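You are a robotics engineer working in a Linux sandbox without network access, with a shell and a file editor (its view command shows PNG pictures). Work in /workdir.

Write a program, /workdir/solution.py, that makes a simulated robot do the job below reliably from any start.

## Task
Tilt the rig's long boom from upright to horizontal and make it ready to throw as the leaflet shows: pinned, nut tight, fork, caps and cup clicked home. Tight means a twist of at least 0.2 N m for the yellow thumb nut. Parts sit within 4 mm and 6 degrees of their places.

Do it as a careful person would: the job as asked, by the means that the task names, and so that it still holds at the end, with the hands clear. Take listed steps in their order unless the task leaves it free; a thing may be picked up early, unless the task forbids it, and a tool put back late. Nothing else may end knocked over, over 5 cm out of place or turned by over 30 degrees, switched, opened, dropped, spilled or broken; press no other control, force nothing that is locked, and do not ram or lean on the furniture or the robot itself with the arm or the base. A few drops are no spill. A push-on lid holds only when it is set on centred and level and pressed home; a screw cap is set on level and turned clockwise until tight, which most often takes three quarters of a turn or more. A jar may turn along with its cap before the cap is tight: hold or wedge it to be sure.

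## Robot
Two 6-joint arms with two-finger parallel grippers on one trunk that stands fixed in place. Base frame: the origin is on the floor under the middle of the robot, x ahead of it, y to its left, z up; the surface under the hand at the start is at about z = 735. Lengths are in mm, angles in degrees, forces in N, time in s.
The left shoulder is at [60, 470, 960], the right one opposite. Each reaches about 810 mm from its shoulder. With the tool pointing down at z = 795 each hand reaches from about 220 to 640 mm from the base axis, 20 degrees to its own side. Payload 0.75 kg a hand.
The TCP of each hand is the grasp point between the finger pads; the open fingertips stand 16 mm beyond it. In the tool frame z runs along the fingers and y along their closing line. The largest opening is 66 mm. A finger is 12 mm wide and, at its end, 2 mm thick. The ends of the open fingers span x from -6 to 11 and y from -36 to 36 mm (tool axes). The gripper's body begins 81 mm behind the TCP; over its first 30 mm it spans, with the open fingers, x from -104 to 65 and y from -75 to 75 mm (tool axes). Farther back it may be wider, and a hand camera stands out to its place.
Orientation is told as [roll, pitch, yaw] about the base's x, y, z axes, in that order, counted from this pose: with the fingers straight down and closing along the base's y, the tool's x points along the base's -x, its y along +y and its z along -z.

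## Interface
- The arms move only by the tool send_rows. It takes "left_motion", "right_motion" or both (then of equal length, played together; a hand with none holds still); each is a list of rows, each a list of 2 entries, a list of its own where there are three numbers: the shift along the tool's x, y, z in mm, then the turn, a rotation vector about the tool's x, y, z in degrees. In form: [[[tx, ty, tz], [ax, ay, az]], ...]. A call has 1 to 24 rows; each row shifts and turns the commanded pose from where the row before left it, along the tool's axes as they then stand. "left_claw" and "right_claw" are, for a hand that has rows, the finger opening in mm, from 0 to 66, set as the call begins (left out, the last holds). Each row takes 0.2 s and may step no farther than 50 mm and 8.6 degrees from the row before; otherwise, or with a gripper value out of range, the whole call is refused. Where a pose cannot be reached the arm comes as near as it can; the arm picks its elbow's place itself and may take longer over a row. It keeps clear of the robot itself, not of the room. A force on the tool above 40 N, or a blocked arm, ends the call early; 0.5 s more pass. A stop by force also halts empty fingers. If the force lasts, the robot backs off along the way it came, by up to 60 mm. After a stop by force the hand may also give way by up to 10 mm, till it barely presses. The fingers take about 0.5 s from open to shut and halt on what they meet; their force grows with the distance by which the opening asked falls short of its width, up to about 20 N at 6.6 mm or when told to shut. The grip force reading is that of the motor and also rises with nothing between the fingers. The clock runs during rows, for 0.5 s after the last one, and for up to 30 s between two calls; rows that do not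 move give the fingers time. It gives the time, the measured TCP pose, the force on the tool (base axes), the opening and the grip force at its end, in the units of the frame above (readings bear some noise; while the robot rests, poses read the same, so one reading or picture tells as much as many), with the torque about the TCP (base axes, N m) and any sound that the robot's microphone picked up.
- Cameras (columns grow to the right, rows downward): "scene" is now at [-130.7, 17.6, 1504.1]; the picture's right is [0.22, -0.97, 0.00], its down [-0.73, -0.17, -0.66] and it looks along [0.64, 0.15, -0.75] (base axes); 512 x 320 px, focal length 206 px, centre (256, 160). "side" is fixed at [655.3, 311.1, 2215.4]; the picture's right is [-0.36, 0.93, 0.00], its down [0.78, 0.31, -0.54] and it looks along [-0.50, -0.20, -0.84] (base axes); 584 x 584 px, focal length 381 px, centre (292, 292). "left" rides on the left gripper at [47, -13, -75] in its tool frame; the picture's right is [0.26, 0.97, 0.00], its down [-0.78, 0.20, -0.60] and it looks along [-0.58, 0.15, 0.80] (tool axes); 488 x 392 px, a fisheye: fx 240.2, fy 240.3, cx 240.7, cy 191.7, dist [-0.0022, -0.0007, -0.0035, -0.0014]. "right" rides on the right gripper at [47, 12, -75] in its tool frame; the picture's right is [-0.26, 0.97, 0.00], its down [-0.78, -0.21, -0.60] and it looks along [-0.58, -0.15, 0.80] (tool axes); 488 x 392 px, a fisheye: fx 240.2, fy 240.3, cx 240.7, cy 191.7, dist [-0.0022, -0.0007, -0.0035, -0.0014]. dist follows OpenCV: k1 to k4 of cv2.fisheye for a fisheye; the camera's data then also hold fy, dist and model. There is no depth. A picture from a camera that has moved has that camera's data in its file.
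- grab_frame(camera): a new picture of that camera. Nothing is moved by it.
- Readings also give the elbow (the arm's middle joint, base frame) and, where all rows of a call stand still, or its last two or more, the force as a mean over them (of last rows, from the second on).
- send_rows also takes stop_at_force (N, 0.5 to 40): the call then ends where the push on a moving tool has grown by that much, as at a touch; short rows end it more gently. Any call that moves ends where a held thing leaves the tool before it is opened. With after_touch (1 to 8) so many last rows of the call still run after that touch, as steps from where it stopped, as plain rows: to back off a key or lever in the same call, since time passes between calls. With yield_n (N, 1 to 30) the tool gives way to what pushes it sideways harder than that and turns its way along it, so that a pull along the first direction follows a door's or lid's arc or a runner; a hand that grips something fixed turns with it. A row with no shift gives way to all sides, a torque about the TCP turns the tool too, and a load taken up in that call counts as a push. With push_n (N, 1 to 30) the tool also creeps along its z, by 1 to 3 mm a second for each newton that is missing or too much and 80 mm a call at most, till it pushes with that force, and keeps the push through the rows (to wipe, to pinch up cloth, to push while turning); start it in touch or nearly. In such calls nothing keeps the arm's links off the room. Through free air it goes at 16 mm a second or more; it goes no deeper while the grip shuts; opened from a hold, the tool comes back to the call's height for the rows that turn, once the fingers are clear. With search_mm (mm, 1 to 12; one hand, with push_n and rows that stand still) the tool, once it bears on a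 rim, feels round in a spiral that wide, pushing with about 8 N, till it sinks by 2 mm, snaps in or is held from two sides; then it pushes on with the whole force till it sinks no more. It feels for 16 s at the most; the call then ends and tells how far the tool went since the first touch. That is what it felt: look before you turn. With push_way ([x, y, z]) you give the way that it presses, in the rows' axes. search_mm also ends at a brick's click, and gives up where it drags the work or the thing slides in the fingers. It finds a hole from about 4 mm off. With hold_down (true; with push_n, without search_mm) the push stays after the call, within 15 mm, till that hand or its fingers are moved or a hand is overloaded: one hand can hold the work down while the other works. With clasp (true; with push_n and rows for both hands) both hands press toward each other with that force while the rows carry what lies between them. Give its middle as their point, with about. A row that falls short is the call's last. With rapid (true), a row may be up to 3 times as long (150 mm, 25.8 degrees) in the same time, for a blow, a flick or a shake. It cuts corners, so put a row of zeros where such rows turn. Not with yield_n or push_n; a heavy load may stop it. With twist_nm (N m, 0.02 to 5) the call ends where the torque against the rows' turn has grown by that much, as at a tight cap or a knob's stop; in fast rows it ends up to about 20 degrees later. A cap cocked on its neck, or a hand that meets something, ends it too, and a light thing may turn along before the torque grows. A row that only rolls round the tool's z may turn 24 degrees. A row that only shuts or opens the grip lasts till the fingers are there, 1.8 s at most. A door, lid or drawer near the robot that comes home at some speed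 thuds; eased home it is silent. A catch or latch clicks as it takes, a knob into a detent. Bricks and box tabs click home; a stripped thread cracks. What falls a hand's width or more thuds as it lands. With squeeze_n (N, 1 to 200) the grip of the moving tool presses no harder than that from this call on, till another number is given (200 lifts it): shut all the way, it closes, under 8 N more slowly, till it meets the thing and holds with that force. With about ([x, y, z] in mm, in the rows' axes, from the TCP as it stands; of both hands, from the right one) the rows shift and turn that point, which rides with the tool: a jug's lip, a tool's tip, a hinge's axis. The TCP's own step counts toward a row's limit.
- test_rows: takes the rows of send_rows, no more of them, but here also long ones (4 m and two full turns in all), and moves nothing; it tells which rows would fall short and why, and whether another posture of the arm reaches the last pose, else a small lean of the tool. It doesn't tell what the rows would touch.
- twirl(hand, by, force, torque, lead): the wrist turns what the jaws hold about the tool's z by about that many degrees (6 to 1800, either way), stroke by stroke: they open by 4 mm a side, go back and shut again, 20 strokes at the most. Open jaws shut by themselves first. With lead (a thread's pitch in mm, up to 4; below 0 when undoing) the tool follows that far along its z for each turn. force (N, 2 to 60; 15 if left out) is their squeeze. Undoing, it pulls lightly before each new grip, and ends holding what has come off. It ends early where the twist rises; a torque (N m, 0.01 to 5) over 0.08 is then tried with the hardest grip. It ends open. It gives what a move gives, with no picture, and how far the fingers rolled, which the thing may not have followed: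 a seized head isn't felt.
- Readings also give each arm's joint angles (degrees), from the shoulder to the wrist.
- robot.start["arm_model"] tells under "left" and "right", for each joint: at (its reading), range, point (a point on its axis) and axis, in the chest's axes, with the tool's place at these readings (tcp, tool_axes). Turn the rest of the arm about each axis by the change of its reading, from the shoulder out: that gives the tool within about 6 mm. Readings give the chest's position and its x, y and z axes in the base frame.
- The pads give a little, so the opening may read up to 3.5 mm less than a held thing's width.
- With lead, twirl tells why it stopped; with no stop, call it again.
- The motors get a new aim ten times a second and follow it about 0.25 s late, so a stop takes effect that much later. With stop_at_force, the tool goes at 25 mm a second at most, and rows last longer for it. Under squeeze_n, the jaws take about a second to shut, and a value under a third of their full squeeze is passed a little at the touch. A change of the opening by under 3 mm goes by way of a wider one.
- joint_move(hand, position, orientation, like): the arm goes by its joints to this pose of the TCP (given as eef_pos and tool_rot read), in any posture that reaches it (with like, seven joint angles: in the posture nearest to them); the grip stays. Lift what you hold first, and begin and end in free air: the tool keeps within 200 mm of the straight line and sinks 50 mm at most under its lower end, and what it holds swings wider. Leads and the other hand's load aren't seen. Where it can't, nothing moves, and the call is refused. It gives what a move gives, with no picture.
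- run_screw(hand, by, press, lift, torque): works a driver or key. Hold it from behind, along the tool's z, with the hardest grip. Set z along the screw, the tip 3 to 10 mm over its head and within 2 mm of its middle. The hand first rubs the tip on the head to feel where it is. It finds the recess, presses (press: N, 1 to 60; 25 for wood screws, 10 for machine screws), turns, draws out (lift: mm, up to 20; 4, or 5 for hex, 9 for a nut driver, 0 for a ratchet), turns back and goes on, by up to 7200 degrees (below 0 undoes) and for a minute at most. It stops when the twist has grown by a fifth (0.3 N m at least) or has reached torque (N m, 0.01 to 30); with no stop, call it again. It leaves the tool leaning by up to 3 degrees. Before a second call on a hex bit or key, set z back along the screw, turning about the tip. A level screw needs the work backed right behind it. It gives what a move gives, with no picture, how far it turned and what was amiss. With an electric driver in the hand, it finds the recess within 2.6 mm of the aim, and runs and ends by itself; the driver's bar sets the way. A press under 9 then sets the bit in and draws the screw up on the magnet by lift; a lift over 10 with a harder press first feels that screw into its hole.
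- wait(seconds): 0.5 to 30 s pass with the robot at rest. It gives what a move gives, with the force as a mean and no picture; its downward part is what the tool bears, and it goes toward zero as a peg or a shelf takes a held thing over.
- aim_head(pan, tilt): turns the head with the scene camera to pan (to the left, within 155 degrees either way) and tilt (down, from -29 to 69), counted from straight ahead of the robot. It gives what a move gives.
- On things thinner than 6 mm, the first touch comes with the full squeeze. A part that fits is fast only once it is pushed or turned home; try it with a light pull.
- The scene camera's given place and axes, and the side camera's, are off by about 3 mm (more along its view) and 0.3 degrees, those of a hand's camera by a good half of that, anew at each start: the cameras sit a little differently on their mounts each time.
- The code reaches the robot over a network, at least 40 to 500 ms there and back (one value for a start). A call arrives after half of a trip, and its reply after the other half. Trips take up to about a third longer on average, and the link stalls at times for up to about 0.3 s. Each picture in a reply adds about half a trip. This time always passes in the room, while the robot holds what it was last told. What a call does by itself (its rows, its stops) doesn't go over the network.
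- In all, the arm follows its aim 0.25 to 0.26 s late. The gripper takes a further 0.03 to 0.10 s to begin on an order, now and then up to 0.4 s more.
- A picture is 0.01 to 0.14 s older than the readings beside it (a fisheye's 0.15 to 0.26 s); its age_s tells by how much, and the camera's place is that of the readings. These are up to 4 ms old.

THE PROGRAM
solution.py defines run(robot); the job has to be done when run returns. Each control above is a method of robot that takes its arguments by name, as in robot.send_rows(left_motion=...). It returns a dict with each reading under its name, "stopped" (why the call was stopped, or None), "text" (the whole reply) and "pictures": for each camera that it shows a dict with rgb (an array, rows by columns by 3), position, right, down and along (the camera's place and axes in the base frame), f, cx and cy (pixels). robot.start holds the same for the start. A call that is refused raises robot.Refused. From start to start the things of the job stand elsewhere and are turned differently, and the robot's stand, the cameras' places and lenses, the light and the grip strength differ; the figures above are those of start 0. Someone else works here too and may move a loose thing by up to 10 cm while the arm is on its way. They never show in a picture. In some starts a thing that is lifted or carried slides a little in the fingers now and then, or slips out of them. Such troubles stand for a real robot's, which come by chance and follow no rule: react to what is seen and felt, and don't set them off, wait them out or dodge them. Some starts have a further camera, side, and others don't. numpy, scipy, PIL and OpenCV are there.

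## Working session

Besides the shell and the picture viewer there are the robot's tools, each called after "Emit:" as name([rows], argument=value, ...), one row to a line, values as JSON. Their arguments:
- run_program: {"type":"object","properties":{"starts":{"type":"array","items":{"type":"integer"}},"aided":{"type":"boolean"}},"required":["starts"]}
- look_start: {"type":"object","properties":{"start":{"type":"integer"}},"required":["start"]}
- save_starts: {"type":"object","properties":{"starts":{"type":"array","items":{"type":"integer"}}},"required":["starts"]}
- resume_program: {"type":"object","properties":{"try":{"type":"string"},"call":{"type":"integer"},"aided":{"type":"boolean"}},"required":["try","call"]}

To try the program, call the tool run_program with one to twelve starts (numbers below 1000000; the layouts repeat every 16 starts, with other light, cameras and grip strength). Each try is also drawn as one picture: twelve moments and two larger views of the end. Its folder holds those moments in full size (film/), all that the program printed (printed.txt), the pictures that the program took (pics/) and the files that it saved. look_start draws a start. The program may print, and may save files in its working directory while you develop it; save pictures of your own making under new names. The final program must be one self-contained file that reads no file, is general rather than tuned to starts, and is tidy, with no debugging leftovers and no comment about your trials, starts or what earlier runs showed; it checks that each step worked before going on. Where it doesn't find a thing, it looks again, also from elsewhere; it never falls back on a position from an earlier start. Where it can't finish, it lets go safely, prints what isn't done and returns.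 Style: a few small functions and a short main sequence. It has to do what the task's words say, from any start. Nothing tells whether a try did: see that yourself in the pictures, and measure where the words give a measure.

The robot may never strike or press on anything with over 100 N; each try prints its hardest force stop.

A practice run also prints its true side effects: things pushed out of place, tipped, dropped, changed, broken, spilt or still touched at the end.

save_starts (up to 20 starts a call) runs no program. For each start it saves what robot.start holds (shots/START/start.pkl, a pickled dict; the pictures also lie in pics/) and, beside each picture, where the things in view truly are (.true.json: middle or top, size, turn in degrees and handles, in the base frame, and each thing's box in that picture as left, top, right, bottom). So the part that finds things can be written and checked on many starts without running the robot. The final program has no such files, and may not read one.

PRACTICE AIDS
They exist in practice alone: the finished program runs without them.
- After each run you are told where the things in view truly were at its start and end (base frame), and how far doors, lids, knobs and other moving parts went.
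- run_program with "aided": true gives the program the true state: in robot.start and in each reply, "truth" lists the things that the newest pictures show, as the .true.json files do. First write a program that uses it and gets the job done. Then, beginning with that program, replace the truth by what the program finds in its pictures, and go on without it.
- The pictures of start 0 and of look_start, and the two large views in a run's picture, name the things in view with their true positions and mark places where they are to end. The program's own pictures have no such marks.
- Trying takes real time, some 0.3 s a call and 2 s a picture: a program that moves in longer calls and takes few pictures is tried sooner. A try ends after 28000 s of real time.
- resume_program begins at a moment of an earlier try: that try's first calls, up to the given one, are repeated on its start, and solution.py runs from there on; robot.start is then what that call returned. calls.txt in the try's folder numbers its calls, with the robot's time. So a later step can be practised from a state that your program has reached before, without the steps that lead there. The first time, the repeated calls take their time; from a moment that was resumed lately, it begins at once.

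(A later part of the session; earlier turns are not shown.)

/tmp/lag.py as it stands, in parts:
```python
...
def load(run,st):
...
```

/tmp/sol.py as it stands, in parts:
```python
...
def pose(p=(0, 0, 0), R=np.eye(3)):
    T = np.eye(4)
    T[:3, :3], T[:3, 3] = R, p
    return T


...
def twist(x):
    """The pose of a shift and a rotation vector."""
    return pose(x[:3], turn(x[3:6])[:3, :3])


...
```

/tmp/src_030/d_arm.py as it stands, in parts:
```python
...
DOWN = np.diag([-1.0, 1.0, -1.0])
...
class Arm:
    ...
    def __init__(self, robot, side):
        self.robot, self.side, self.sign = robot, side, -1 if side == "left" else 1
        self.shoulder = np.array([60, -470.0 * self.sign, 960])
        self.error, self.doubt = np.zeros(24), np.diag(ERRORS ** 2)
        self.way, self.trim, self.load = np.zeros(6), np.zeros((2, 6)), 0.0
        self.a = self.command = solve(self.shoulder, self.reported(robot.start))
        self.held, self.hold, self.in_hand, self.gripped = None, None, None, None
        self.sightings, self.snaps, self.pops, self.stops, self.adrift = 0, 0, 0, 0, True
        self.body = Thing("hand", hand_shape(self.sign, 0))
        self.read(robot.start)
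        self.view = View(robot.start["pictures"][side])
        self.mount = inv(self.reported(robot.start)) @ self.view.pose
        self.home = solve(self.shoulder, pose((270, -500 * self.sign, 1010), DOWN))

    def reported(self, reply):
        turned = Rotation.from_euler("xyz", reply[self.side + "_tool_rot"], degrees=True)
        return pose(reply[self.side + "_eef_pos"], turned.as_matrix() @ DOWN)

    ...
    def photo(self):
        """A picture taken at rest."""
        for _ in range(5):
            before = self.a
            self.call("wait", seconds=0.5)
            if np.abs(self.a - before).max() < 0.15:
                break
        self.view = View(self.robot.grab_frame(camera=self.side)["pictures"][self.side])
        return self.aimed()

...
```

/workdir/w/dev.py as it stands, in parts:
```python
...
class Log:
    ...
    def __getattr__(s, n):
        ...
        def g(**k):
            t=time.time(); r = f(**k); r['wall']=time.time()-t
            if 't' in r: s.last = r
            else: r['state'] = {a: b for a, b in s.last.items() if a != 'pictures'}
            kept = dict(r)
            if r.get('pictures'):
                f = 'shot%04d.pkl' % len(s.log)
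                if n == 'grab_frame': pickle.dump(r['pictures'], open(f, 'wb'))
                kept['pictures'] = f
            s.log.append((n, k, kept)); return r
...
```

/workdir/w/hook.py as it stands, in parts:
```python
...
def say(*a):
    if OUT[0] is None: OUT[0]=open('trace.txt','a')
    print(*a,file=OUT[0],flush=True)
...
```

Emit:
run_program(starts=[17,25,28,29,31,40,52,54,35,39,42,43])

```text
start 17: the program crashed; ended at 0 s after 0 calls; force stops 0; side effects: none; picture: runs/030_start17/film.png
truly, at the start (base frame, mm): trigger pin middle [451.0, -122.0, 744.0], turned 5.0 degrees; boom extension middle [326.0, -171.0, 744.0], turned -80.0 degrees; throwing ball middle [316.0, -439.0, 761.0], turned 59.0 degrees; counterweight disc middle [413.0, 73.0, 741.0], turned -61.0 degrees; counterweight disc middle [329.0, 50.0, 741.0], turned 159.0 degrees; counterweight disc middle [494.0, 285.0, 741.0], turned -101.0 degrees; fork post middle [478.0, -208.0, 790.0], turned 18.0 degrees; locking cap middle [425.0, 9.0, 742.0], turned 90.0 degrees; locking cap middle [400.0, -99.0, 742.0], turned -155.0 degrees; ball cup middle [422.0, 164.0, 747.0], turned 83.0 degrees; yellow thumb nut middle [313.0, 277.0, 742.0], turned 28.0 degrees; rig boom middle [509.0, 49.0, 875.0], turned to 55.0 degrees (shut -8.0, open 58.0); red plug middle [455.0, -528.0, 742.0], turned -90.0 degrees; red lead middle [353.0, -580.0, 738.0]; boom leaflet middle [756.0, -159.0, 868.0], turned -82.0 degrees; red plug middle [455.0, -632.0, 742.0], turned -90.0 degrees
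truly, at the end (base frame, mm): trigger pin middle [451.0, -122.0, 744.0], turned 5.0 degrees; boom extension middle [326.0, -171.0, 744.0], turned -80.0 degrees; throwing ball middle [316.0, -439.0, 761.0], turned 59.0 degrees; counterweight disc middle [413.0, 73.0, 741.0], turned -61.0 degrees; counterweight disc middle [329.0, 50.0, 741.0], turned 159.0 degrees; counterweight disc middle [494.0, 285.0, 741.0], turned -101.0 degrees; fork post middle [478.0, -208.0, 790.0], turned 18.0 degrees; locking cap middle [425.0, 9.0, 742.0], turned 90.0 degrees; locking cap middle [400.0, -99.0, 742.0], turned -155.0 degrees; ball cup middle [422.0, 164.0, 747.0], turned 83.0 degrees; yellow thumb nut middle [313.0, 277.0, 742.0], turned 28.0 degrees; rig boom middle [509.0, 49.0, 875.0], turned to 55.0 degrees (shut -8.0, open 58.0); red plug middle [455.0, -528.0, 742.0], turned -90.0 degrees; red lead middle [353.0, -580.0, 738.0]; boom leaflet middle [756.0, -159.0, 868.0], turned -82.0 degrees; red plug middle [455.0, -632.0, 742.0], turned -90.0 degrees
truly, parts that move: rig boom turns from -8 (shut) to 58 (open) degrees: 55 at the start, 55 to 55 on the way, 55 at the end
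Traceback (most recent call last):
  File "solution.py", line 7, in run
    try: S.run(robot)
         ~~~~~^^^^^^^
  File "/workdir/w/src/h_work.py", line 510, in run
    world = begin(robot)
  File "/workdir/w/src/f_see.py", line 281, in begin
    arm.anchor()
    ~~~~~~~~~~^^
  File "/workdir/w/hook.py", line 59, in g
    r=f(*a,**k)
  File "/workdir/w/src/d_arm.py", line 228, in anchor
    self.call("joint_move", hand=self.side, position=T[:3, 3].tolist(), orientation=turned.tolist(), like=self.reply[self.side + "_joint angles"])
    ~~~~~~~~~^^^^^^^^^^^^^^^^^^^^^^^^^^^^^^^^^^^^^^^^^^^^^^^^^^^^^^^^^^^^^^^^^^^^^^^^^^^^^^^^^^^^^^^^^^^^^^^^^^^^^^^^^^^^^^^^^^^^^^^^^^^^^^^^^^^^^
  File "/workdir/w/hook.py", line 59, in g
    r=f(*a,**k)
  File "/workdir/w/src/d_arm.py", line 91, in call
    self.read(getattr(self.robot, control)(**options))
              ~~~~~~~~~~~~~~~~~~~~~~~~~~~~^^^^^^^^^^^
  File "/workdir/w/dev.py", line 18, in g
    t=time.time(); r = f(**k); r['wall']=time.time()-t
                       ^
UnboundLocalError: cannot access local variable 'f' where it is not associated with a value

start 25: the program crashed; ended at 0 s after 0 calls; force stops 0; side effects: none; picture: runs/030_start25/film.png
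truly, at the start (base frame, mm): trigger pin middle [473.0, -96.0, 744.0], turned -19.0 degrees; boom extension middle [321.0, -158.0, 744.0], turned -88.0 degrees; throwing ball middle [477.0, -294.0, 761.0], turned 163.0 degrees; counterweight disc middle [364.0, -30.0, 741.0], turned -79.0 degrees; counterweight disc middle [565.0, 347.0, 741.0], turned -72.0 degrees; counterweight disc middle [367.0, 199.0, 741.0], turned -73.0 degrees; fork post middle [506.0, -360.0, 790.0], turned 101.0 degrees; locking cap middle [458.0, 158.0, 742.0], turned 31.0 degrees; locking cap middle [429.0, -75.0, 742.0], turned -146.0 degrees; ball cup middle [369.0, 124.0, 747.0], turned 14.0 degrees; yellow thumb nut middle [281.0, 319.0, 742.0], turned -165.0 degrees; rig boom middle [509.0, 149.0, 875.0], turned to 55.0 degrees (shut -8.0, open 58.0)
truly, at the end (base frame, mm): trigger pin middle [473.0, -96.0, 744.0], turned -19.0 degrees; boom extension middle [321.0, -158.0, 744.0], turned -88.0 degrees; throwing ball middle [477.0, -294.0, 761.0], turned 163.0 degrees; counterweight disc middle [364.0, -30.0, 741.0], turned -79.0 degrees; counterweight disc middle [565.0, 347.0, 741.0], turned -72.0 degrees; counterweight disc middle [367.0, 199.0, 741.0], turned -73.0 degrees; fork post middle [506.0, -360.0, 790.0], turned 101.0 degrees; locking cap middle [458.0, 158.0, 742.0], turned 31.0 degrees; locking cap middle [429.0, -75.0, 742.0], turned -146.0 degrees; ball cup middle [369.0, 124.0, 747.0], turned 14.0 degrees; yellow thumb nut middle [281.0, 319.0, 742.0], turned -165.0 degrees; rig boom middle [509.0, 149.0, 875.0], turned to 55.0 degrees (shut -8.0, open 58.0)
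truly, parts that move: rig boom turns from -8 (shut) to 58 (open) degrees: 55 at the start, 55 to 55 on the way, 55 at the end
Traceback (most recent call last):
  File "solution.py", line 7, in run
    try: S.run(robot)
         ~~~~~^^^^^^^
  File "/workdir/w/src/h_work.py", line 510, in run
    world = begin(robot)
  File "/workdir/w/src/f_see.py", line 281, in begin
    arm.anchor()
    ~~~~~~~~~~^^
  File "/workdir/w/hook.py", line 59, in g
    r=f(*a,**k)
  File "/workdir/w/src/d_arm.py", line 228, in anchor
    self.call("joint_move", hand=self.side, position=T[:3, 3].tolist(), orientation=turned.tolist(), like=self.reply[self.side + "_joint angles"])
    ~~~~~~~~~^^^^^^^^^^^^^^^^^^^^^^^^^^^^^^^^^^^^^^^^^^^^^^^^^^^^^^^^^^^^^^^^^^^^^^^^^^^^^^^^^^^^^^^^^^^^^^^^^^^^^^^^^^^^^^^^^^^^^^^^^^^^^^^^^^^^^
  File "/workdir/w/hook.py", line 59, in g
    r=f(*a,**k)
  File "/workdir/w/src/d_arm.py", line 91, in call
    self.read(getattr(self.robot, control)(**options))
              ~~~~~~~~~~~~~~~~~~~~~~~~~~~~^^^^^^^^^^^
  File "/workdir/w/dev.py", line 18, in g
    t=time.time(); r = f(**k); r['wall']=time.time()-t
                       ^
UnboundLocalError: cannot access local variable 'f' where it is not associated with a value

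start 28: the program crashed; ended at 0 s after 0 calls; force stops 0; side effects: none; picture: runs/030_start28/film.png
truly, at the start (base frame, mm): trigger pin middle [444.0, -22.0, 744.0], turned -5.0 degrees; boom extension middle [368.0, -137.0, 744.0], turned -117.0 degrees; throwing ball middle [611.0, -384.0, 761.0], turned -104.0 degrees; counterweight disc middle [335.0, 61.0, 741.0], turned 157.0 degrees; counterweight disc middle [318.0, 241.0, 741.0], turned -38.0 degrees; counterweight disc middle [403.0, 190.0, 741.0], turned 166.0 degrees; fork post middle [528.0, -287.0, 790.0], turned 28.0 degrees; locking cap middle [453.0, 115.0, 742.0], turned 163.0 degrees; locking cap middle [432.0, 51.0, 742.0], turned 143.0 degrees; ball cup middle [539.0, -206.0, 747.0], turned -103.0 degrees; yellow thumb nut middle [480.0, 256.0, 742.0], turned -169.0 degrees; rig boom middle [509.0, 49.0, 875.0], turned to 55.0 degrees (shut -8.0, open 58.0)
truly, at the end (base frame, mm): trigger pin middle [444.0, -22.0, 744.0], turned -5.0 degrees; boom extension middle [368.0, -137.0, 744.0], turned -117.0 degrees; throwing ball middle [611.0, -384.0, 761.0], turned -104.0 degrees; counterweight disc middle [335.0, 61.0, 741.0], turned 157.0 degrees; counterweight disc middle [318.0, 241.0, 741.0], turned -38.0 degrees; counterweight disc middle [403.0, 190.0, 741.0], turned 166.0 degrees; fork post middle [528.0, -287.0, 790.0], turned 28.0 degrees; locking cap middle [453.0, 115.0, 742.0], turned 163.0 degrees; locking cap middle [432.0, 51.0, 742.0], turned 143.0 degrees; ball cup middle [539.0, -206.0, 747.0], turned -103.0 degrees; yellow thumb nut middle [480.0, 256.0, 742.0], turned -169.0 degrees; rig boom middle [509.0, 49.0, 875.0], turned to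 55.0 degrees (shut -8.0, open 58.0)
truly, parts that move: rig boom turns from -8 (shut) to 58 (open) degrees: 55 at the start, 55 to 55 on the way, 55 at the end
Traceback (most recent call last):
  File "solution.py", line 7, in run
    try: S.run(robot)
         ~~~~~^^^^^^^
  File "/workdir/w/src/h_work.py", line 510, in run
    world = begin(robot)
  File "/workdir/w/src/f_see.py", line 281, in begin
    arm.anchor()
    ~~~~~~~~~~^^
  File "/workdir/w/hook.py", line 59, in g
    r=f(*a,**k)
  File "/workdir/w/src/d_arm.py", line 228, in anchor
    self.call("joint_move", hand=self.side, position=T[:3, 3].tolist(), orientation=turned.tolist(), like=self.reply[self.side + "_joint angles"])
    ~~~~~~~~~^^^^^^^^^^^^^^^^^^^^^^^^^^^^^^^^^^^^^^^^^^^^^^^^^^^^^^^^^^^^^^^^^^^^^^^^^^^^^^^^^^^^^^^^^^^^^^^^^^^^^^^^^^^^^^^^^^^^^^^^^^^^^^^^^^^^^
  File "/workdir/w/hook.py", line 59, in g
    r=f(*a,**k)
  File "/workdir/w/src/d_arm.py", line 91, in call
    self.read(getattr(self.robot, control)(**options))
              ~~~~~~~~~~~~~~~~~~~~~~~~~~~~^^^^^^^^^^^
  File "/workdir/w/dev.py", line 18, in g
    t=time.time(); r = f(**k); r['wall']=time.time()-t
                       ^
UnboundLocalError: cannot access local variable 'f' where it is not associated with a value

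start 29: the program crashed; ended at 0 s after 0 calls; force stops 0; side effects: none; picture: runs/030_start29/film.png
truly, at the start (base frame, mm): trigger pin middle [344.0, -179.0, 744.0], turned -92.0 degrees; boom extension middle [256.0, -227.0, 744.0], turned 78.0 degrees; throwing ball middle [437.0, -81.0, 769.0], turned -86.0 degrees; counterweight disc middle [412.0, 228.0, 741.0], turned -47.0 degrees; counterweight disc middle [259.0, 46.0, 741.0], turned 86.0 degrees; counterweight disc middle [324.0, 136.0, 741.0], turned -134.0 degrees; fork post middle [441.0, -317.0, 790.0], turned 100.0 degrees; locking cap middle [388.0, 159.0, 742.0], turned -73.0 degrees; locking cap middle [524.0, -174.0, 742.0], turned -66.0 degrees; ball cup middle [444.0, -403.0, 747.0], turned 99.0 degrees; yellow thumb nut middle [497.0, 165.0, 742.0], turned -17.0 degrees; rig boom middle [459.0, 49.0, 875.0], turned to 55.0 degrees (shut -8.0, open 58.0)
truly, at the end (base frame, mm): trigger pin middle [344.0, -179.0, 744.0], turned -92.0 degrees; boom extension middle [256.0, -227.0, 744.0], turned 78.0 degrees; throwing ball middle [437.0, -81.0, 769.0], turned -86.0 degrees; counterweight disc middle [412.0, 228.0, 741.0], turned -47.0 degrees; counterweight disc middle [259.0, 46.0, 741.0], turned 86.0 degrees; counterweight disc middle [324.0, 136.0, 741.0], turned -134.0 degrees; fork post middle [441.0, -317.0, 790.0], turned 100.0 degrees; locking cap middle [388.0, 159.0, 742.0], turned -73.0 degrees; locking cap middle [524.0, -174.0, 742.0], turned -66.0 degrees; ball cup middle [444.0, -403.0, 747.0], turned 99.0 degrees; yellow thumb nut middle [497.0, 165.0, 742.0], turned -17.0 degrees; rig boom middle [459.0, 49.0, 875.0], turned to 55.0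 degrees (shut -8.0, open 58.0)
truly, parts that move: rig boom turns from -8 (shut) to 58 (open) degrees: 55 at the start, 55 to 55 on the way, 55 at the end
Traceback (most recent call last):
  File "solution.py", line 7, in run
    try: S.run(robot)
         ~~~~~^^^^^^^
  File "/workdir/w/src/h_work.py", line 510, in run
    world = begin(robot)
  File "/workdir/w/src/f_see.py", line 281, in begin
    arm.anchor()
    ~~~~~~~~~~^^
  File "/workdir/w/hook.py", line 59, in g
    r=f(*a,**k)
  File "/workdir/w/src/d_arm.py", line 228, in anchor
    self.call("joint_move", hand=self.side, position=T[:3, 3].tolist(), orientation=turned.tolist(), like=self.reply[self.side + "_joint angles"])
    ~~~~~~~~~^^^^^^^^^^^^^^^^^^^^^^^^^^^^^^^^^^^^^^^^^^^^^^^^^^^^^^^^^^^^^^^^^^^^^^^^^^^^^^^^^^^^^^^^^^^^^^^^^^^^^^^^^^^^^^^^^^^^^^^^^^^^^^^^^^^^^
  File "/workdir/w/hook.py", line 59, in g
    r=f(*a,**k)
  File "/workdir/w/src/d_arm.py", line 91, in call
    self.read(getattr(self.robot, control)(**options))
              ~~~~~~~~~~~~~~~~~~~~~~~~~~~~^^^^^^^^^^^
  File "/workdir/w/dev.py", line 18, in g
    t=time.time(); r = f(**k); r['wall']=time.time()-t
                       ^
UnboundLocalError: cannot access local variable 'f' where it is not associated with a value

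start 31: the program crashed; ended at 0 s after 0 calls; force stops 0; side effects: none; picture: runs/030_start31/film.png
truly, at the start (base frame, mm): trigger pin middle [547.0, -65.0, 744.0], turned -15.0 degrees; boom extension middle [340.0, -163.0, 744.0], turned -97.0 degrees; throwing ball middle [442.0, 92.0, 761.0], turned -165.0 degrees; counterweight disc middle [439.0, 337.0, 741.0], turned 141.0 degrees; counterweight disc middle [431.0, -5.0, 741.0], turned 172.0 degrees; counterweight disc middle [416.0, 192.0, 741.0], turned 179.0 degrees; fork post middle [549.0, -322.0, 790.0], turned -90.0 degrees; locking cap middle [278.0, 112.0, 742.0], turned -115.0 degrees; locking cap middle [364.0, 92.0, 742.0], turned -72.0 degrees; ball cup middle [466.0, -125.0, 747.0], turned -113.0 degrees; yellow thumb nut middle [340.0, 172.0, 742.0], turned 51.0 degrees; rig boom middle [509.0, 149.0, 875.0], turned to 55.0 degrees (shut -8.0, open 58.0); red plug middle [455.0, -428.0, 742.0], turned -90.0 degrees; red lead middle [353.0, -480.0, 738.0]; red plug middle [455.0, -532.0, 742.0], turned -90.0 degrees
truly, at the end (base frame, mm): trigger pin middle [547.0, -65.0, 744.0], turned -15.0 degrees; boom extension middle [340.0, -163.0, 744.0], turned -97.0 degrees; throwing ball middle [442.0, 92.0, 761.0], turned -165.0 degrees; counterweight disc middle [439.0, 337.0, 741.0], turned 141.0 degrees; counterweight disc middle [431.0, -5.0, 741.0], turned 172.0 degrees; counterweight disc middle [416.0, 192.0, 741.0], turned 179.0 degrees; fork post middle [549.0, -322.0, 790.0], turned -90.0 degrees; locking cap middle [278.0, 112.0, 742.0], turned -115.0 degrees; locking cap middle [364.0, 92.0, 742.0], turned -72.0 degrees; ball cup middle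 [466.0, -125.0, 747.0], turned -113.0 degrees; yellow thumb nut middle [340.0, 172.0, 742.0], turned 51.0 degrees; rig boom middle [509.0, 149.0, 875.0], turned to 55.0 degrees (shut -8.0, open 58.0); red plug middle [455.0, -428.0, 742.0], turned -90.0 degrees; red lead middle [353.0, -480.0, 738.0]; red plug middle [455.0, -532.0, 742.0], turned -90.0 degrees
truly, parts that move: rig boom turns from -8 (shut) to 58 (open) degrees: 55 at the start, 55 to 55 on the way, 55 at the end
Traceback (most recent call last):
  File "solution.py", line 7, in run
    try: S.run(robot)
         ~~~~~^^^^^^^
  File "/workdir/w/src/h_work.py", line 510, in run
    world = begin(robot)
  File "/workdir/w/src/f_see.py", line 281, in begin
    arm.anchor()
    ~~~~~~~~~~^^
  File "/workdir/w/hook.py", line 59, in g
    r=f(*a,**k)
  File "/workdir/w/src/d_arm.py", line 228, in anchor
    self.call("joint_move", hand=self.side, position=T[:3, 3].tolist(), orientation=turned.tolist(), like=self.reply[self.side + "_joint angles"])
    ~~~~~~~~~^^^^^^^^^^^^^^^^^^^^^^^^^^^^^^^^^^^^^^^^^^^^^^^^^^^^^^^^^^^^^^^^^^^^^^^^^^^^^^^^^^^^^^^^^^^^^^^^^^^^^^^^^^^^^^^^^^^^^^^^^^^^^^^^^^^^^
  File "/workdir/w/hook.py", line 59, in g
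    r=f(*a,**k)
  File "/workdir/w/src/d_arm.py", line 91, in call
    self.read(getattr(self.robot, control)(**options))
              ~~~~~~~~~~~~~~~~~~~~~~~~~~~~^^^^^^^^^^^
  File "/workdir/w/dev.py", line 18, in g
    t=time.time(); r = f(**k); r['wall']=time.time()-t
                       ^
UnboundLocalError: cannot access local variable 'f' where it is not associated with a value

start 40: the program crashed; ended at 0 s after 0 calls; force stops 0; side effects: none; picture: runs/030_start40/film.png
truly, at the start (base frame, mm): trigger pin middle [458.0, -335.0, 744.0], turned 71.0 degrees; boom extension middle [273.0, -196.0, 744.0], turned -94.0 degrees; throwing ball middle [408.0, -225.0, 761.0], turned 49.0 degrees; counterweight disc middle [388.0, 149.0, 741.0], turned 31.0 degrees; counterweight disc middle [382.0, 25.0, 741.0], turned 131.0 degrees; counterweight disc middle [553.0, 330.0, 741.0], turned 122.0 degrees; fork post middle [381.0, -54.0, 790.0], turned 143.0 degrees; locking cap middle [380.0, 310.0, 742.0], turned -48.0 degrees; locking cap middle [526.0, -50.0, 742.0], turned 100.0 degrees; ball cup middle [284.0, 72.0, 747.0], turned -129.0 degrees; yellow thumb nut middle [407.0, 360.0, 742.0], turned 38.0 degrees; rig boom middle [459.0, 99.0, 875.0], turned to 55.0 degrees (shut -8.0, open 58.0); boom leaflet middle [706.0, 38.0, 868.0], turned -103.0 degrees; red plug middle [405.0, -478.0, 742.0], turned -90.0 degrees
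truly, at the end (base frame, mm): trigger pin middle [458.0, -335.0, 744.0], turned 71.0 degrees; boom extension middle [273.0, -196.0, 744.0], turned -94.0 degrees; throwing ball middle [408.0, -225.0, 761.0], turned 49.0 degrees; counterweight disc middle [388.0, 149.0, 741.0], turned 31.0 degrees; counterweight disc middle [382.0, 25.0, 741.0], turned 131.0 degrees; counterweight disc middle [553.0, 330.0, 741.0], turned 122.0 degrees; fork post middle [381.0, -54.0, 790.0], turned 143.0 degrees; locking cap middle [380.0, 310.0, 742.0], turned -48.0 degrees; locking cap middle [526.0, -50.0, 742.0], turned 100.0 degrees; ball cup middle [284.0, 72.0, 747.0], turned -129.0 degrees; yellow thumb nut middle [407.0, 360.0, 742.0], turned 38.0 degrees; rig boom middle [459.0, 99.0, 875.0], turned to 55.0 degrees (shut -8.0, open 58.0); boom leaflet middle [706.0, 38.0, 868.0], turned -103.0 degrees; red plug middle [405.0, -478.0, 742.0], turned -90.0 degrees
truly, parts that move: rig boom turns from -8 (shut) to 58 (open) degrees: 55 at the start, 55 to 55 on the way, 55 at the end
Traceback (most recent call last):
  File "solution.py", line 7, in run
    try: S.run(robot)
         ~~~~~^^^^^^^
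  File "/workdir/w/src/h_work.py", line 510, in run
    world = begin(robot)
  File "/workdir/w/src/f_see.py", line 281, in begin
    arm.anchor()
    ~~~~~~~~~~^^
  File "/workdir/w/hook.py", line 59, in g
    r=f(*a,**k)
  File "/workdir/w/src/d_arm.py", line 228, in anchor
    self.call("joint_move", hand=self.side, position=T[:3, 3].tolist(), orientation=turned.tolist(), like=self.reply[self.side + "_joint angles"])
    ~~~~~~~~~^^^^^^^^^^^^^^^^^^^^^^^^^^^^^^^^^^^^^^^^^^^^^^^^^^^^^^^^^^^^^^^^^^^^^^^^^^^^^^^^^^^^^^^^^^^^^^^^^^^^^^^^^^^^^^^^^^^^^^^^^^^^^^^^^^^^^
  File "/workdir/w/hook.py", line 59, in g
    r=f(*a,**k)
  File "/workdir/w/src/d_arm.py", line 91, in call
    self.read(getattr(self.robot, control)(**options))
              ~~~~~~~~~~~~~~~~~~~~~~~~~~~~^^^^^^^^^^^
  File "/workdir/w/dev.py", line 18, in g
    t=time.time(); r = f(**k); r['wall']=time.time()-t
                       ^
UnboundLocalError: cannot access local variable 'f' where it is not associated with a value

start 52: the program crashed; ended at 0 s after 0 calls; force stops 0; side effects: none; picture: runs/030_start52/film.png
truly, at the start (base frame, mm): trigger pin middle [409.0, -181.0, 744.0], turned -161.0 degrees; boom extension middle [298.0, -64.0, 744.0], turned 69.0 degrees; throwing ball middle [463.0, -412.0, 761.0], turned 90.0 degrees; counterweight disc middle [253.0, 82.0, 741.0], turned 77.0 degrees; counterweight disc middle [404.0, 321.0, 741.0], turned 114.0 degrees; counterweight disc middle [282.0, 302.0, 741.0], turned 59.0 degrees; fork post middle [534.0, -122.0, 790.0], turned -121.0 degrees; locking cap middle [266.0, 173.0, 742.0], turned -64.0 degrees; locking cap middle [402.0, -25.0, 742.0], turned -158.0 degrees; ball cup middle [339.0, 96.0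, 747.0], turned 114.0 degrees; yellow thumb nut middle [366.0, 164.0, 742.0], turned -179.0 degrees; rig boom middle [459.0, 99.0, 875.0], turned to 55.0 degrees (shut -8.0, open 58.0); boom leaflet middle [710.0, -55.0, 868.0], turned -77.0 degrees; red plug middle [405.0, -478.0, 742.0], turned -90.0 degrees
truly, at the end (base frame, mm): trigger pin middle [409.0, -181.0, 744.0], turned -161.0 degrees; boom extension middle [298.0, -64.0, 744.0], turned 69.0 degrees; throwing ball middle [463.0, -412.0, 761.0], turned 90.0 degrees; counterweight disc middle [253.0, 82.0, 741.0], turned 77.0 degrees; counterweight disc middle [404.0, 321.0, 741.0], turned 114.0 degrees; counterweight disc middle [282.0, 302.0, 741.0], turned 59.0 degrees; fork post middle [534.0, -122.0, 790.0], turned -121.0 degrees; locking cap middle [266.0, 173.0, 742.0], turned -64.0 degrees; locking cap middle [402.0, -25.0, 742.0], turned -158.0 degrees; ball cup middle [339.0, 96.0, 747.0], turned 114.0 degrees; yellow thumb nut middle [366.0, 164.0, 742.0], turned -179.0 degrees; rig boom middle [459.0, 99.0, 875.0], turned to 55.0 degrees (shut -8.0, open 58.0); boom leaflet middle [710.0, -55.0, 868.0], turned -77.0 degrees; red plug middle [405.0, -478.0, 742.0], turned -90.0 degrees
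truly, parts that move: rig boom turns from -8 (shut) to 58 (open) degrees: 55 at the start, 55 to 55 on the way, 55 at the end
Traceback (most recent call last):
  File "solution.py", line 7, in run
    try: S.run(robot)
         ~~~~~^^^^^^^
  File "/workdir/w/src/h_work.py", line 510, in run
    world = begin(robot)
  File "/workdir/w/src/f_see.py", line 281, in begin
    arm.anchor()
    ~~~~~~~~~~^^
  File "/workdir/w/hook.py", line 59, in g
    r=f(*a,**k)
  File "/workdir/w/src/d_arm.py", line 228, in anchor
    self.call("joint_move", hand=self.side, position=T[:3, 3].tolist(), orientation=turned.tolist(), like=self.reply[self.side + "_joint angles"])
    ~~~~~~~~~^^^^^^^^^^^^^^^^^^^^^^^^^^^^^^^^^^^^^^^^^^^^^^^^^^^^^^^^^^^^^^^^^^^^^^^^^^^^^^^^^^^^^^^^^^^^^^^^^^^^^^^^^^^^^^^^^^^^^^^^^^^^^^^^^^^^^
  File "/workdir/w/hook.py", line 59, in g
    r=f(*a,**k)
  File "/workdir/w/src/d_arm.py", line 91, in call
    self.read(getattr(self.robot, control)(**options))
              ~~~~~~~~~~~~~~~~~~~~~~~~~~~~^^^^^^^^^^^
  File "/workdir/w/dev.py", line 18, in g
    t=time.time(); r = f(**k); r['wall']=time.time()-t
                       ^
UnboundLocalError: cannot access local variable 'f' where it is not associated with a value

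start 54: the program crashed; ended at 0 s after 0 calls; force stops 0; side effects: none; picture: runs/030_start54/film.png
truly, at the start (base frame, mm): trigger pin middle [458.0, -155.0, 744.0], turned 173.0 degrees; boom extension middle [316.0, -178.0, 744.0], turned -69.0 degrees; throwing ball middle [542.0, -76.0, 769.0], turned 110.0 degrees; counterweight disc middle [326.0, -23.0, 741.0], turned -3.0 degrees; counterweight disc middle [420.0, 152.0, 741.0], turned -25.0 degrees; counterweight disc middle [358.0, 311.0, 741.0], turned 112.0 degrees; fork post middle [412.0, 6.0, 790.0], turned 45.0 degrees; locking cap middle [323.0, -290.0, 742.0], turned 66.0 degrees; ball cup middle [306.0, 62.0, 747.0], turned 153.0 degrees; yellow thumb nut middle [400.0, 225.0, 742.0], turned -59.0 degrees; rig boom middle [509.0, 49.0, 875.0], turned to 55.0 degrees (shut -8.0, open 58.0); boom leaflet middle [725.0, 29.0, 868.0], turned -80.0 degrees
truly, at the end (base frame, mm): trigger pin middle [458.0, -155.0, 744.0], turned 173.0 degrees; boom extension middle [316.0, -178.0, 744.0], turned -69.0 degrees; throwing ball middle [542.0, -76.0, 769.0], turned 110.0 degrees; counterweight disc middle [326.0, -23.0, 741.0], turned -3.0 degrees; counterweight disc middle [420.0, 152.0, 741.0], turned -25.0 degrees; counterweight disc middle [358.0, 311.0, 741.0], turned 112.0 degrees; fork post middle [412.0, 6.0, 790.0], turned 45.0 degrees; locking cap middle [323.0, -290.0, 742.0], turned 66.0 degrees; ball cup middle [306.0, 62.0, 747.0], turned 153.0 degrees; yellow thumb nut middle [400.0, 225.0, 742.0], turned -59.0 degrees; rig boom middle [509.0, 49.0, 875.0], turned to 55.0 degrees (shut -8.0, open 58.0); boom leaflet middle [725.0, 29.0, 868.0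], turned -80.0 degrees
truly, parts that move: rig boom turns from -8 (shut) to 58 (open) degrees: 55 at the start, 55 to 55 on the way, 55 at the end
Traceback (most recent call last):
  File "solution.py", line 7, in run
    try: S.run(robot)
         ~~~~~^^^^^^^
  File "/workdir/w/src/h_work.py", line 510, in run
    world = begin(robot)
  File "/workdir/w/src/f_see.py", line 281, in begin
    arm.anchor()
    ~~~~~~~~~~^^
  File "/workdir/w/hook.py", line 59, in g
    r=f(*a,**k)
  File "/workdir/w/src/d_arm.py", line 228, in anchor
    self.call("joint_move", hand=self.side, position=T[:3, 3].tolist(), orientation=turned.tolist(), like=self.reply[self.side + "_joint angles"])
    ~~~~~~~~~^^^^^^^^^^^^^^^^^^^^^^^^^^^^^^^^^^^^^^^^^^^^^^^^^^^^^^^^^^^^^^^^^^^^^^^^^^^^^^^^^^^^^^^^^^^^^^^^^^^^^^^^^^^^^^^^^^^^^^^^^^^^^^^^^^^^^
  File "/workdir/w/hook.py", line 59, in g
    r=f(*a,**k)
  File "/workdir/w/src/d_arm.py", line 91, in call
    self.read(getattr(self.robot, control)(**options))
              ~~~~~~~~~~~~~~~~~~~~~~~~~~~~^^^^^^^^^^^
  File "/workdir/w/dev.py", line 18, in g
    t=time.time(); r = f(**k); r['wall']=time.time()-t
                       ^
UnboundLocalError: cannot access local variable 'f' where it is not associated with a value

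start 35: the program crashed; ended at 0 s after 0 calls; force stops 0; side effects: none; picture: runs/030_start35/film.png
truly, at the start (base frame, mm): trigger pin middle [308.0, -15.0, 744.0], turned -88.0 degrees; boom extension middle [290.0, -155.0, 744.0], turned -101.0 degrees; throwing ball middle [324.0, 151.0, 761.0], turned -171.0 degrees; counterweight disc middle [368.0, 51.0, 741.0], turned 36.0 degrees; counterweight disc middle [298.0, 334.0, 741.0], turned -163.0 degrees; counterweight disc middle [433.0, 366.0, 741.0], turned -53.0 degrees; fork post middle [363.0, -31.0, 790.0], turned 3.0 degrees; locking cap middle [402.0, 291.0, 742.0], turned 43.0 degrees; locking cap middle [440.0, 26.0, 742.0], turned -25.0 degrees; ball cup middle [388.0, -324.0, 747.0], turned 167.0 degrees; yellow thumb nut middle [526.0, 233.0, 742.0], turned 151.0 degrees; rig boom middle [459.0, 199.0, 875.0], turned to 55.0 degrees (shut -8.0, open 58.0); boom leaflet middle [681.0, 205.0, 868.0], turned -86.0 degrees; rack post middle [583.0, 641.0, 833.0], turned -90.0 degrees; green cargo ball middle [513.0, 628.0, 769.0], turned 90.0 degrees; drive motor middle [401.0, 662.0, 752.0], turned -84.0 degrees
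truly, at the end (base frame, mm): trigger pin middle [308.0, -15.0, 744.0], turned -88.0 degrees; boom extension middle [290.0, -155.0, 744.0], turned -101.0 degrees; throwing ball middle [324.0, 151.0, 761.0], turned -171.0 degrees; counterweight disc middle [368.0, 51.0, 741.0], turned 36.0 degrees; counterweight disc middle [298.0, 334.0, 741.0], turned -163.0 degrees; counterweight disc middle [433.0, 366.0, 741.0], turned -53.0 degrees; fork post middle [363.0, -31.0, 790.0], turned 3.0 degrees; locking cap middle [402.0, 291.0, 742.0], turned 43.0 degrees; locking cap middle [440.0, 26.0, 742.0], turned -25.0 degrees; ball cup middle [388.0, -324.0, 747.0], turned 167.0 degrees; yellow thumb nut middle [526.0, 233.0, 742.0], turned 151.0 degrees; rig boom middle [459.0, 199.0, 875.0], turned to 55.0 degrees (shut -8.0, open 58.0); boom leaflet middle [681.0, 205.0, 868.0], turned -86.0 degrees; rack post middle [583.0, 641.0, 833.0], turned -90.0 degrees; green cargo ball middle [513.0, 628.0, 769.0], turned 90.0 degrees; drive motor middle [401.0, 662.0, 752.0], turned -84.0 degrees
truly, parts that move: rig boom turns from -8 (shut) to 58 (open) degrees: 55 at the start, 55 to 55 on the way, 55 at the end
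Traceback (most recent call last):
  File "solution.py", line 7, in run
    try: S.run(robot)
         ~~~~~^^^^^^^
  File "/workdir/w/src/h_work.py", line 510, in run
    world = begin(robot)
  File "/workdir/w/src/f_see.py", line 281, in begin
    arm.anchor()
    ~~~~~~~~~~^^
  File "/workdir/w/hook.py", line 59, in g
    r=f(*a,**k)
  File "/workdir/w/src/d_arm.py", line 228, in anchor
    self.call("joint_move", hand=self.side, position=T[:3, 3].tolist(), orientation=turned.tolist(), like=self.reply[self.side + "_joint angles"])
    ~~~~~~~~~^^^^^^^^^^^^^^^^^^^^^^^^^^^^^^^^^^^^^^^^^^^^^^^^^^^^^^^^^^^^^^^^^^^^^^^^^^^^^^^^^^^^^^^^^^^^^^^^^^^^^^^^^^^^^^^^^^^^^^^^^^^^^^^^^^^^^
  File "/workdir/w/hook.py", line 59, in g
    r=f(*a,**k)
  File "/workdir/w/src/d_arm.py", line 91, in call
    self.read(getattr(self.robot, control)(**options))
              ~~~~~~~~~~~~~~~~~~~~~~~~~~~~^^^^^^^^^^^
  File "/workdir/w/dev.py", line 18, in g
    t=time.time(); r = f(**k); r['wall']=time.time()-t
                       ^
UnboundLocalError: cannot access local variable 'f' where it is not associated with a value

start 39: the program crashed; ended at 0 s after 0 calls; force stops 0; side effects: none; picture: runs/030_start39/film.png
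truly, at the start (base frame, mm): trigger pin middle [448.0, -56.0, 744.0], turned -130.0 degrees; boom extension middle [316.0, -229.0, 744.0], turned -115.0 degrees; throwing ball middle [561.0, -186.0, 761.0], turned -49.0 degrees; counterweight disc middle [303.0, 254.0, 741.0], turned -173.0 degrees; counterweight disc middle [341.0, -36.0, 741.0], turned -153.0 degrees; counterweight disc middle [367.0, 361.0, 741.0], turned 59.0 degrees; fork post middle [542.0, -118.0, 790.0], turned 61.0 degrees; locking cap middle [439.0, 231.0, 742.0], turned 62.0 degrees; locking cap middle [278.0, 63.0, 742.0], turned 97.0 degrees; ball cup middle [556.0, -354.0, 747.0], turned 173.0 degrees; yellow thumb nut middle [417.0, 172.0, 742.0], turned 167.0 degrees; rig boom middle [509.0, 99.0, 875.0], turned to 55.0 degrees (shut -8.0, open 58.0); red plug middle [455.0, -478.0, 742.0], turned -90.0 degrees; red lead middle [353.0, -530.0, 738.0]
truly, at the end (base frame, mm): trigger pin middle [448.0, -56.0, 744.0], turned -130.0 degrees; boom extension middle [316.0, -229.0, 744.0], turned -115.0 degrees; throwing ball middle [561.0, -186.0, 761.0], turned -49.0 degrees; counterweight disc middle [303.0, 254.0, 741.0], turned -173.0 degrees; counterweight disc middle [341.0, -36.0, 741.0], turned -153.0 degrees; counterweight disc middle [367.0, 361.0, 741.0], turned 59.0 degrees; fork post middle [542.0, -118.0, 790.0], turned 61.0 degrees; locking cap middle [439.0, 231.0, 742.0], turned 62.0 degrees; locking cap middle [278.0, 63.0, 742.0], turned 97.0 degrees; ball cup middle [556.0, -354.0, 747.0], turned 173.0 degrees; yellow thumb nut middle [417.0, 172.0, 742.0], turned 167.0 degrees; rig boom middle [509.0, 99.0, 875.0], turned to 55.0 degrees (shut -8.0, open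 58.0); red plug middle [455.0, -478.0, 742.0], turned -90.0 degrees; red lead middle [353.0, -530.0, 738.0]
truly, parts that move: rig boom turns from -8 (shut) to 58 (open) degrees: 55 at the start, 55 to 55 on the way, 55 at the end
Traceback (most recent call last):
  File "solution.py", line 7, in run
    try: S.run(robot)
         ~~~~~^^^^^^^
  File "/workdir/w/src/h_work.py", line 510, in run
    world = begin(robot)
  File "/workdir/w/src/f_see.py", line 281, in begin
    arm.anchor()
    ~~~~~~~~~~^^
  File "/workdir/w/hook.py", line 59, in g
    r=f(*a,**k)
  File "/workdir/w/src/d_arm.py", line 228, in anchor
    self.call("joint_move", hand=self.side, position=T[:3, 3].tolist(), orientation=turned.tolist(), like=self.reply[self.side + "_joint angles"])
    ~~~~~~~~~^^^^^^^^^^^^^^^^^^^^^^^^^^^^^^^^^^^^^^^^^^^^^^^^^^^^^^^^^^^^^^^^^^^^^^^^^^^^^^^^^^^^^^^^^^^^^^^^^^^^^^^^^^^^^^^^^^^^^^^^^^^^^^^^^^^^^
  File "/workdir/w/hook.py", line 59, in g
    r=f(*a,**k)
  File "/workdir/w/src/d_arm.py", line 91, in call
    self.read(getattr(self.robot, control)(**options))
              ~~~~~~~~~~~~~~~~~~~~~~~~~~~~^^^^^^^^^^^
  File "/workdir/w/dev.py", line 18, in g
    t=time.time(); r = f(**k); r['wall']=time.time()-t
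                       ^
UnboundLocalError: cannot access local variable 'f' where it is not associated with a value

start 42: the program crashed; ended at 0 s after 0 calls; force stops 0; side effects: none; picture: runs/030_start42/film.png
truly, at the start (base frame, mm): trigger pin middle [375.0, 228.0, 744.0], turned 12.0 degrees; boom extension middle [354.0, -9.0, 744.0], turned 95.0 degrees; throwing ball middle [532.0, -91.0, 761.0], turned -166.0 degrees; counterweight disc middle [466.0, 225.0, 741.0], turned -112.0 degrees; counterweight disc middle [466.0, 376.0, 741.0], turned -40.0 degrees; counterweight disc middle [492.0, 135.0, 741.0], turned 95.0 degrees; fork post middle [349.0, -259.0, 744.0], turned -59.0 degrees; locking cap middle [607.0, -32.0, 742.0], turned -78.0 degrees; ball cup middle [431.0, -37.0, 747.0], turned 39.0 degrees; yellow thumb nut middle [537.0, 335.0, 742.0], turned -175.0 degrees; rig boom middle [559.0, 149.0, 875.0], turned to 55.0 degrees (shut -8.0, open 58.0)
truly, at the end (base frame, mm): trigger pin middle [375.0, 228.0, 744.0], turned 12.0 degrees; boom extension middle [354.0, -9.0, 744.0], turned 95.0 degrees; throwing ball middle [532.0, -91.0, 761.0], turned -166.0 degrees; counterweight disc middle [466.0, 225.0, 741.0], turned -112.0 degrees; counterweight disc middle [466.0, 376.0, 741.0], turned -40.0 degrees; counterweight disc middle [492.0, 135.0, 741.0], turned 95.0 degrees; fork post middle [349.0, -259.0, 744.0], turned -59.0 degrees; locking cap middle [607.0, -32.0, 742.0], turned -78.0 degrees; ball cup middle [431.0, -37.0, 747.0], turned 39.0 degrees; yellow thumb nut middle [537.0, 335.0, 742.0], turned -175.0 degrees; rig boom middle [559.0, 149.0, 875.0], turned to 55.0 degrees (shut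 -8.0, open 58.0)
truly, parts that move: rig boom turns from -8 (shut) to 58 (open) degrees: 55 at the start, 55 to 55 on the way, 55 at the end
Traceback (most recent call last):
  File "solution.py", line 7, in run
    try: S.run(robot)
         ~~~~~^^^^^^^
  File "/workdir/w/src/h_work.py", line 510, in run
    world = begin(robot)
  File "/workdir/w/src/f_see.py", line 281, in begin
    arm.anchor()
    ~~~~~~~~~~^^
  File "/workdir/w/hook.py", line 59, in g
    r=f(*a,**k)
  File "/workdir/w/src/d_arm.py", line 228, in anchor
    self.call("joint_move", hand=self.side, position=T[:3, 3].tolist(), orientation=turned.tolist(), like=self.reply[self.side + "_joint angles"])
    ~~~~~~~~~^^^^^^^^^^^^^^^^^^^^^^^^^^^^^^^^^^^^^^^^^^^^^^^^^^^^^^^^^^^^^^^^^^^^^^^^^^^^^^^^^^^^^^^^^^^^^^^^^^^^^^^^^^^^^^^^^^^^^^^^^^^^^^^^^^^^^
  File "/workdir/w/hook.py", line 59, in g
    r=f(*a,**k)
  File "/workdir/w/src/d_arm.py", line 91, in call
    self.read(getattr(self.robot, control)(**options))
              ~~~~~~~~~~~~~~~~~~~~~~~~~~~~^^^^^^^^^^^
  File "/workdir/w/dev.py", line 18, in g
    t=time.time(); r = f(**k); r['wall']=time.time()-t
                       ^
UnboundLocalError: cannot access local variable 'f' where it is not associated with a value

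start 43: the program crashed; ended at 0 s after 0 calls; force stops 0; side effects: none; picture: runs/030_start43/film.png
truly, at the start (base frame, mm): trigger pin middle [462.0, 321.0, 744.0], turned -77.0 degrees; boom extension middle [503.0, -49.0, 744.0], turned 114.0 degrees; throwing ball middle [339.0, -49.0, 761.0], turned 36.0 degrees; counterweight disc middle [402.0, 90.0, 741.0], turned -77.0 degrees; counterweight disc middle [316.0, 325.0, 741.0], turned 118.0 degrees; counterweight disc middle [366.0, 461.0, 741.0], turned 82.0 degrees; fork post middle [408.0, -1.0, 790.0], turned -57.0 degrees; locking cap middle [332.0, 217.0, 742.0], turned 146.0 degrees; locking cap middle [533.0, 379.0, 742.0], turned -171.0 degrees; ball cup middle [428.0, 182.0, 747.0], turned -26.0 degrees; yellow thumb nut middle [440.0, 251.0, 742.0], turned 131.0 degrees; rig boom middle [509.0, 199.0, 875.0], turned to 55.0 degrees (shut -8.0, open 58.0); drive motor middle [451.0, 661.0, 752.0], turned -84.0 degrees; green cargo ball middle [563.0, 628.0, 769.0], turned 90.0 degrees; rack post middle [633.0, 641.0, 833.0], turned -90.0 degrees; boom leaflet middle [705.0, 170.0, 868.0], turned -100.0 degrees
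truly, at the end (base frame, mm): trigger pin middle [462.0, 321.0, 744.0], turned -77.0 degrees; boom extension middle [503.0, -49.0, 744.0], turned 114.0 degrees; throwing ball middle [339.0, -49.0, 761.0], turned 36.0 degrees; counterweight disc middle [402.0, 90.0, 741.0], turned -77.0 degrees; counterweight disc middle [316.0, 325.0, 741.0], turned 118.0 degrees; counterweight disc middle [366.0, 461.0, 741.0], turned 82.0 degrees; fork post middle [408.0, -1.0, 790.0], turned -57.0 degrees; locking cap middle [332.0, 217.0, 742.0], turned 146.0 degrees; locking cap middle [533.0, 379.0, 742.0], turned -171.0 degrees; ball cup middle [428.0, 182.0, 747.0], turned -26.0 degrees; yellow thumb nut middle [440.0, 251.0, 742.0], turned 131.0 degrees; rig boom middle [509.0, 199.0, 875.0], turned to 55.0 degrees (shut -8.0, open 58.0); drive motor middle [451.0, 661.0, 752.0], turned -84.0 degrees; green cargo ball middle [563.0, 628.0, 769.0], turned 90.0 degrees; rack post middle [633.0, 641.0, 833.0], turned -90.0 degrees; boom leaflet middle [705.0, 170.0, 868.0], turned -100.0 degrees
truly, parts that move: rig boom turns from -8 (shut) to 58 (open) degrees: 55 at the start, 55 to 55 on the way, 55 at the end
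Traceback (most recent call last):
  File "solution.py", line 7, in run
    try: S.run(robot)
         ~~~~~^^^^^^^
  File "/workdir/w/src/h_work.py", line 510, in run
    world = begin(robot)
  File "/workdir/w/src/f_see.py", line 281, in begin
    arm.anchor()
    ~~~~~~~~~~^^
  File "/workdir/w/hook.py", line 59, in g
    r=f(*a,**k)
  File "/workdir/w/src/d_arm.py", line 228, in anchor
    self.call("joint_move", hand=self.side, position=T[:3, 3].tolist(), orientation=turned.tolist(), like=self.reply[self.side + "_joint angles"])
    ~~~~~~~~~^^^^^^^^^^^^^^^^^^^^^^^^^^^^^^^^^^^^^^^^^^^^^^^^^^^^^^^^^^^^^^^^^^^^^^^^^^^^^^^^^^^^^^^^^^^^^^^^^^^^^^^^^^^^^^^^^^^^^^^^^^^^^^^^^^^^^
  File "/workdir/w/hook.py", line 59, in g
    r=f(*a,**k)
  File "/workdir/w/src/d_arm.py", line 91, in call
    self.read(getattr(self.robot, control)(**options))
              ~~~~~~~~~~~~~~~~~~~~~~~~~~~~^^^^^^^^^^^
  File "/workdir/w/dev.py", line 18, in g
    t=time.time(); r = f(**k); r['wall']=time.time()-t
                       ^
UnboundLocalError: cannot access local variable 'f' where it is not associated with a value
```

```bash
cd /workdir/w; sed -i "s/f = 'shot%04d.pkl' % len(s.log)/file = 'shot%04d.pkl' % len(s.log)/; s/open(f, 'wb'))/open(file, 'wb'))/; s/kept\['pictures'\] = f$/kept['pictures'] = file/" dev.py; sed -n 12,28p dev.py
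cat > /tmp/smoke.py <<'E'
# plays solution.py against a crude stand-in that echoes commands and serves recorded pictures
import sys,os,runpy,pickle,numpy as np
sys.path[:0]=['/workdir/w/src']
from d_arm import pose,twist,Rotation,DOWN
os.makedirs('/tmp/smoke_start48',exist_ok=True); os.chdir('/tmp/smoke_start48')
if os.path.exists('trace.txt'): os.remove('trace.txt')
L=pickle.load(open('/workdir/runs/029_start48/log.pkl','rb'))
pics={c:[r['pictures'] for n,k,r in L if n=='grab_frame' and k['camera']==c] for c in ('scene','left','right')}
class Robot:
    class Refused(Exception): pass
    start=L[0][2]
    def __init__(s):
        s.r={k:v for k,v in s.start.items() if k!='pictures'}; s.n=0
        s.T={h:pose(s.r[h+'_eef_pos'],Rotation.from_euler('xyz',s.r[h+'_tool_rot'],degrees=True).as_matrix()@DOWN) for h in ('left','right')}
    def reply(s):
        s.n+=1
        if s.n>int(os.environ.get('N',40)): print('smoke ok'); sys.exit()
        for h,T in s.T.items(): s.r[h+'_eef_pos']=T[:3,3].tolist(); s.r[h+'_tool_rot']=Rotation.from_matrix(T[:3,:3]@DOWN).as_euler('xyz',degrees=True).tolist()
        return dict(s.r,stopped=None,text='t: 1',pictures={})
    def send_rows(s,**k):
        for h in s.T:
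            for t,w in k.get(h+'_motion',()): s.T[h]=s.T[h]@twist(np.r_[t,w])
        return s.reply()
    def joint_move(s,hand,position,orientation,like): s.T[hand]=pose(position,Rotation.from_euler('xyz',orientation,degrees=True).as_matrix()@DOWN); return s.reply()
    def wait(s,**k): return s.reply()
    aim_head=wait
    def grab_frame(s,camera): return dict(pictures=pics[camera].pop(0),text='',stopped=None)
runpy.run_path('/workdir/solution.py')['run'](Robot())
E
python - < /tmp/smoke.py 2>&1 | tail -5; cut -c1-120 /tmp/smoke_start48/trace.txt | tail -6; rm -rf ../runs/030_*
```

```text
    def __init__(s, robot):
        s.robot = robot; s.start = robot.start; s.log = [('start', {}, robot.start)]; s.last = robot.start
        s.Refused = robot.Refused
    def __getattr__(s, n):
        f = getattr(s.robot, n)
        def g(**k):
            t=time.time(); r = f(**k); r['wall']=time.time()-t
            if 't' in r: s.last = r
            else: r['state'] = {a: b for a, b in s.last.items() if a != 'pictures'}
            kept = dict(r)
            if r.get('pictures'):
                file = 'shot%04d.pkl' % len(s.log)
                if n == 'grab_frame': pickle.dump(r['pictures'], open(file, 'wb'))
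                kept['pictures'] = file
            s.log.append((n, k, kept)); return r
        return g
    def save(s): pickle.dump(s.log, open('log.pkl', 'wb'))
smoke ok
   mv [-195.   366.8    9.5] miss [ 0.4 -0.5 -1.5] dq [-0.06  0.14  0.02  0.02  0.03 -0.02] [ 1  1 -1 -1 -1  1] F [-0.4,
   anchor [ 0.  0. -0.] 
 locate 0 [0. 0. 0. 0. 0. 0.] tilt 55.14
look right 9 7.7s [67. 43. 50. -4. 80. 60.] for* 0.07:220 pin 0.38:137 ext* 0.17:211 cap* 0.06:344 dis 0.27:69 dis* 0.13
   mv [  51.3 -111.2  -28.8] miss [ -1.1  -1.5 -13.9] dq [ 0.01  1.61 -0.01 -0.01  0.01  0.01] [-1 -1  1  1 -1 -1] F [-0
cpu 55
```

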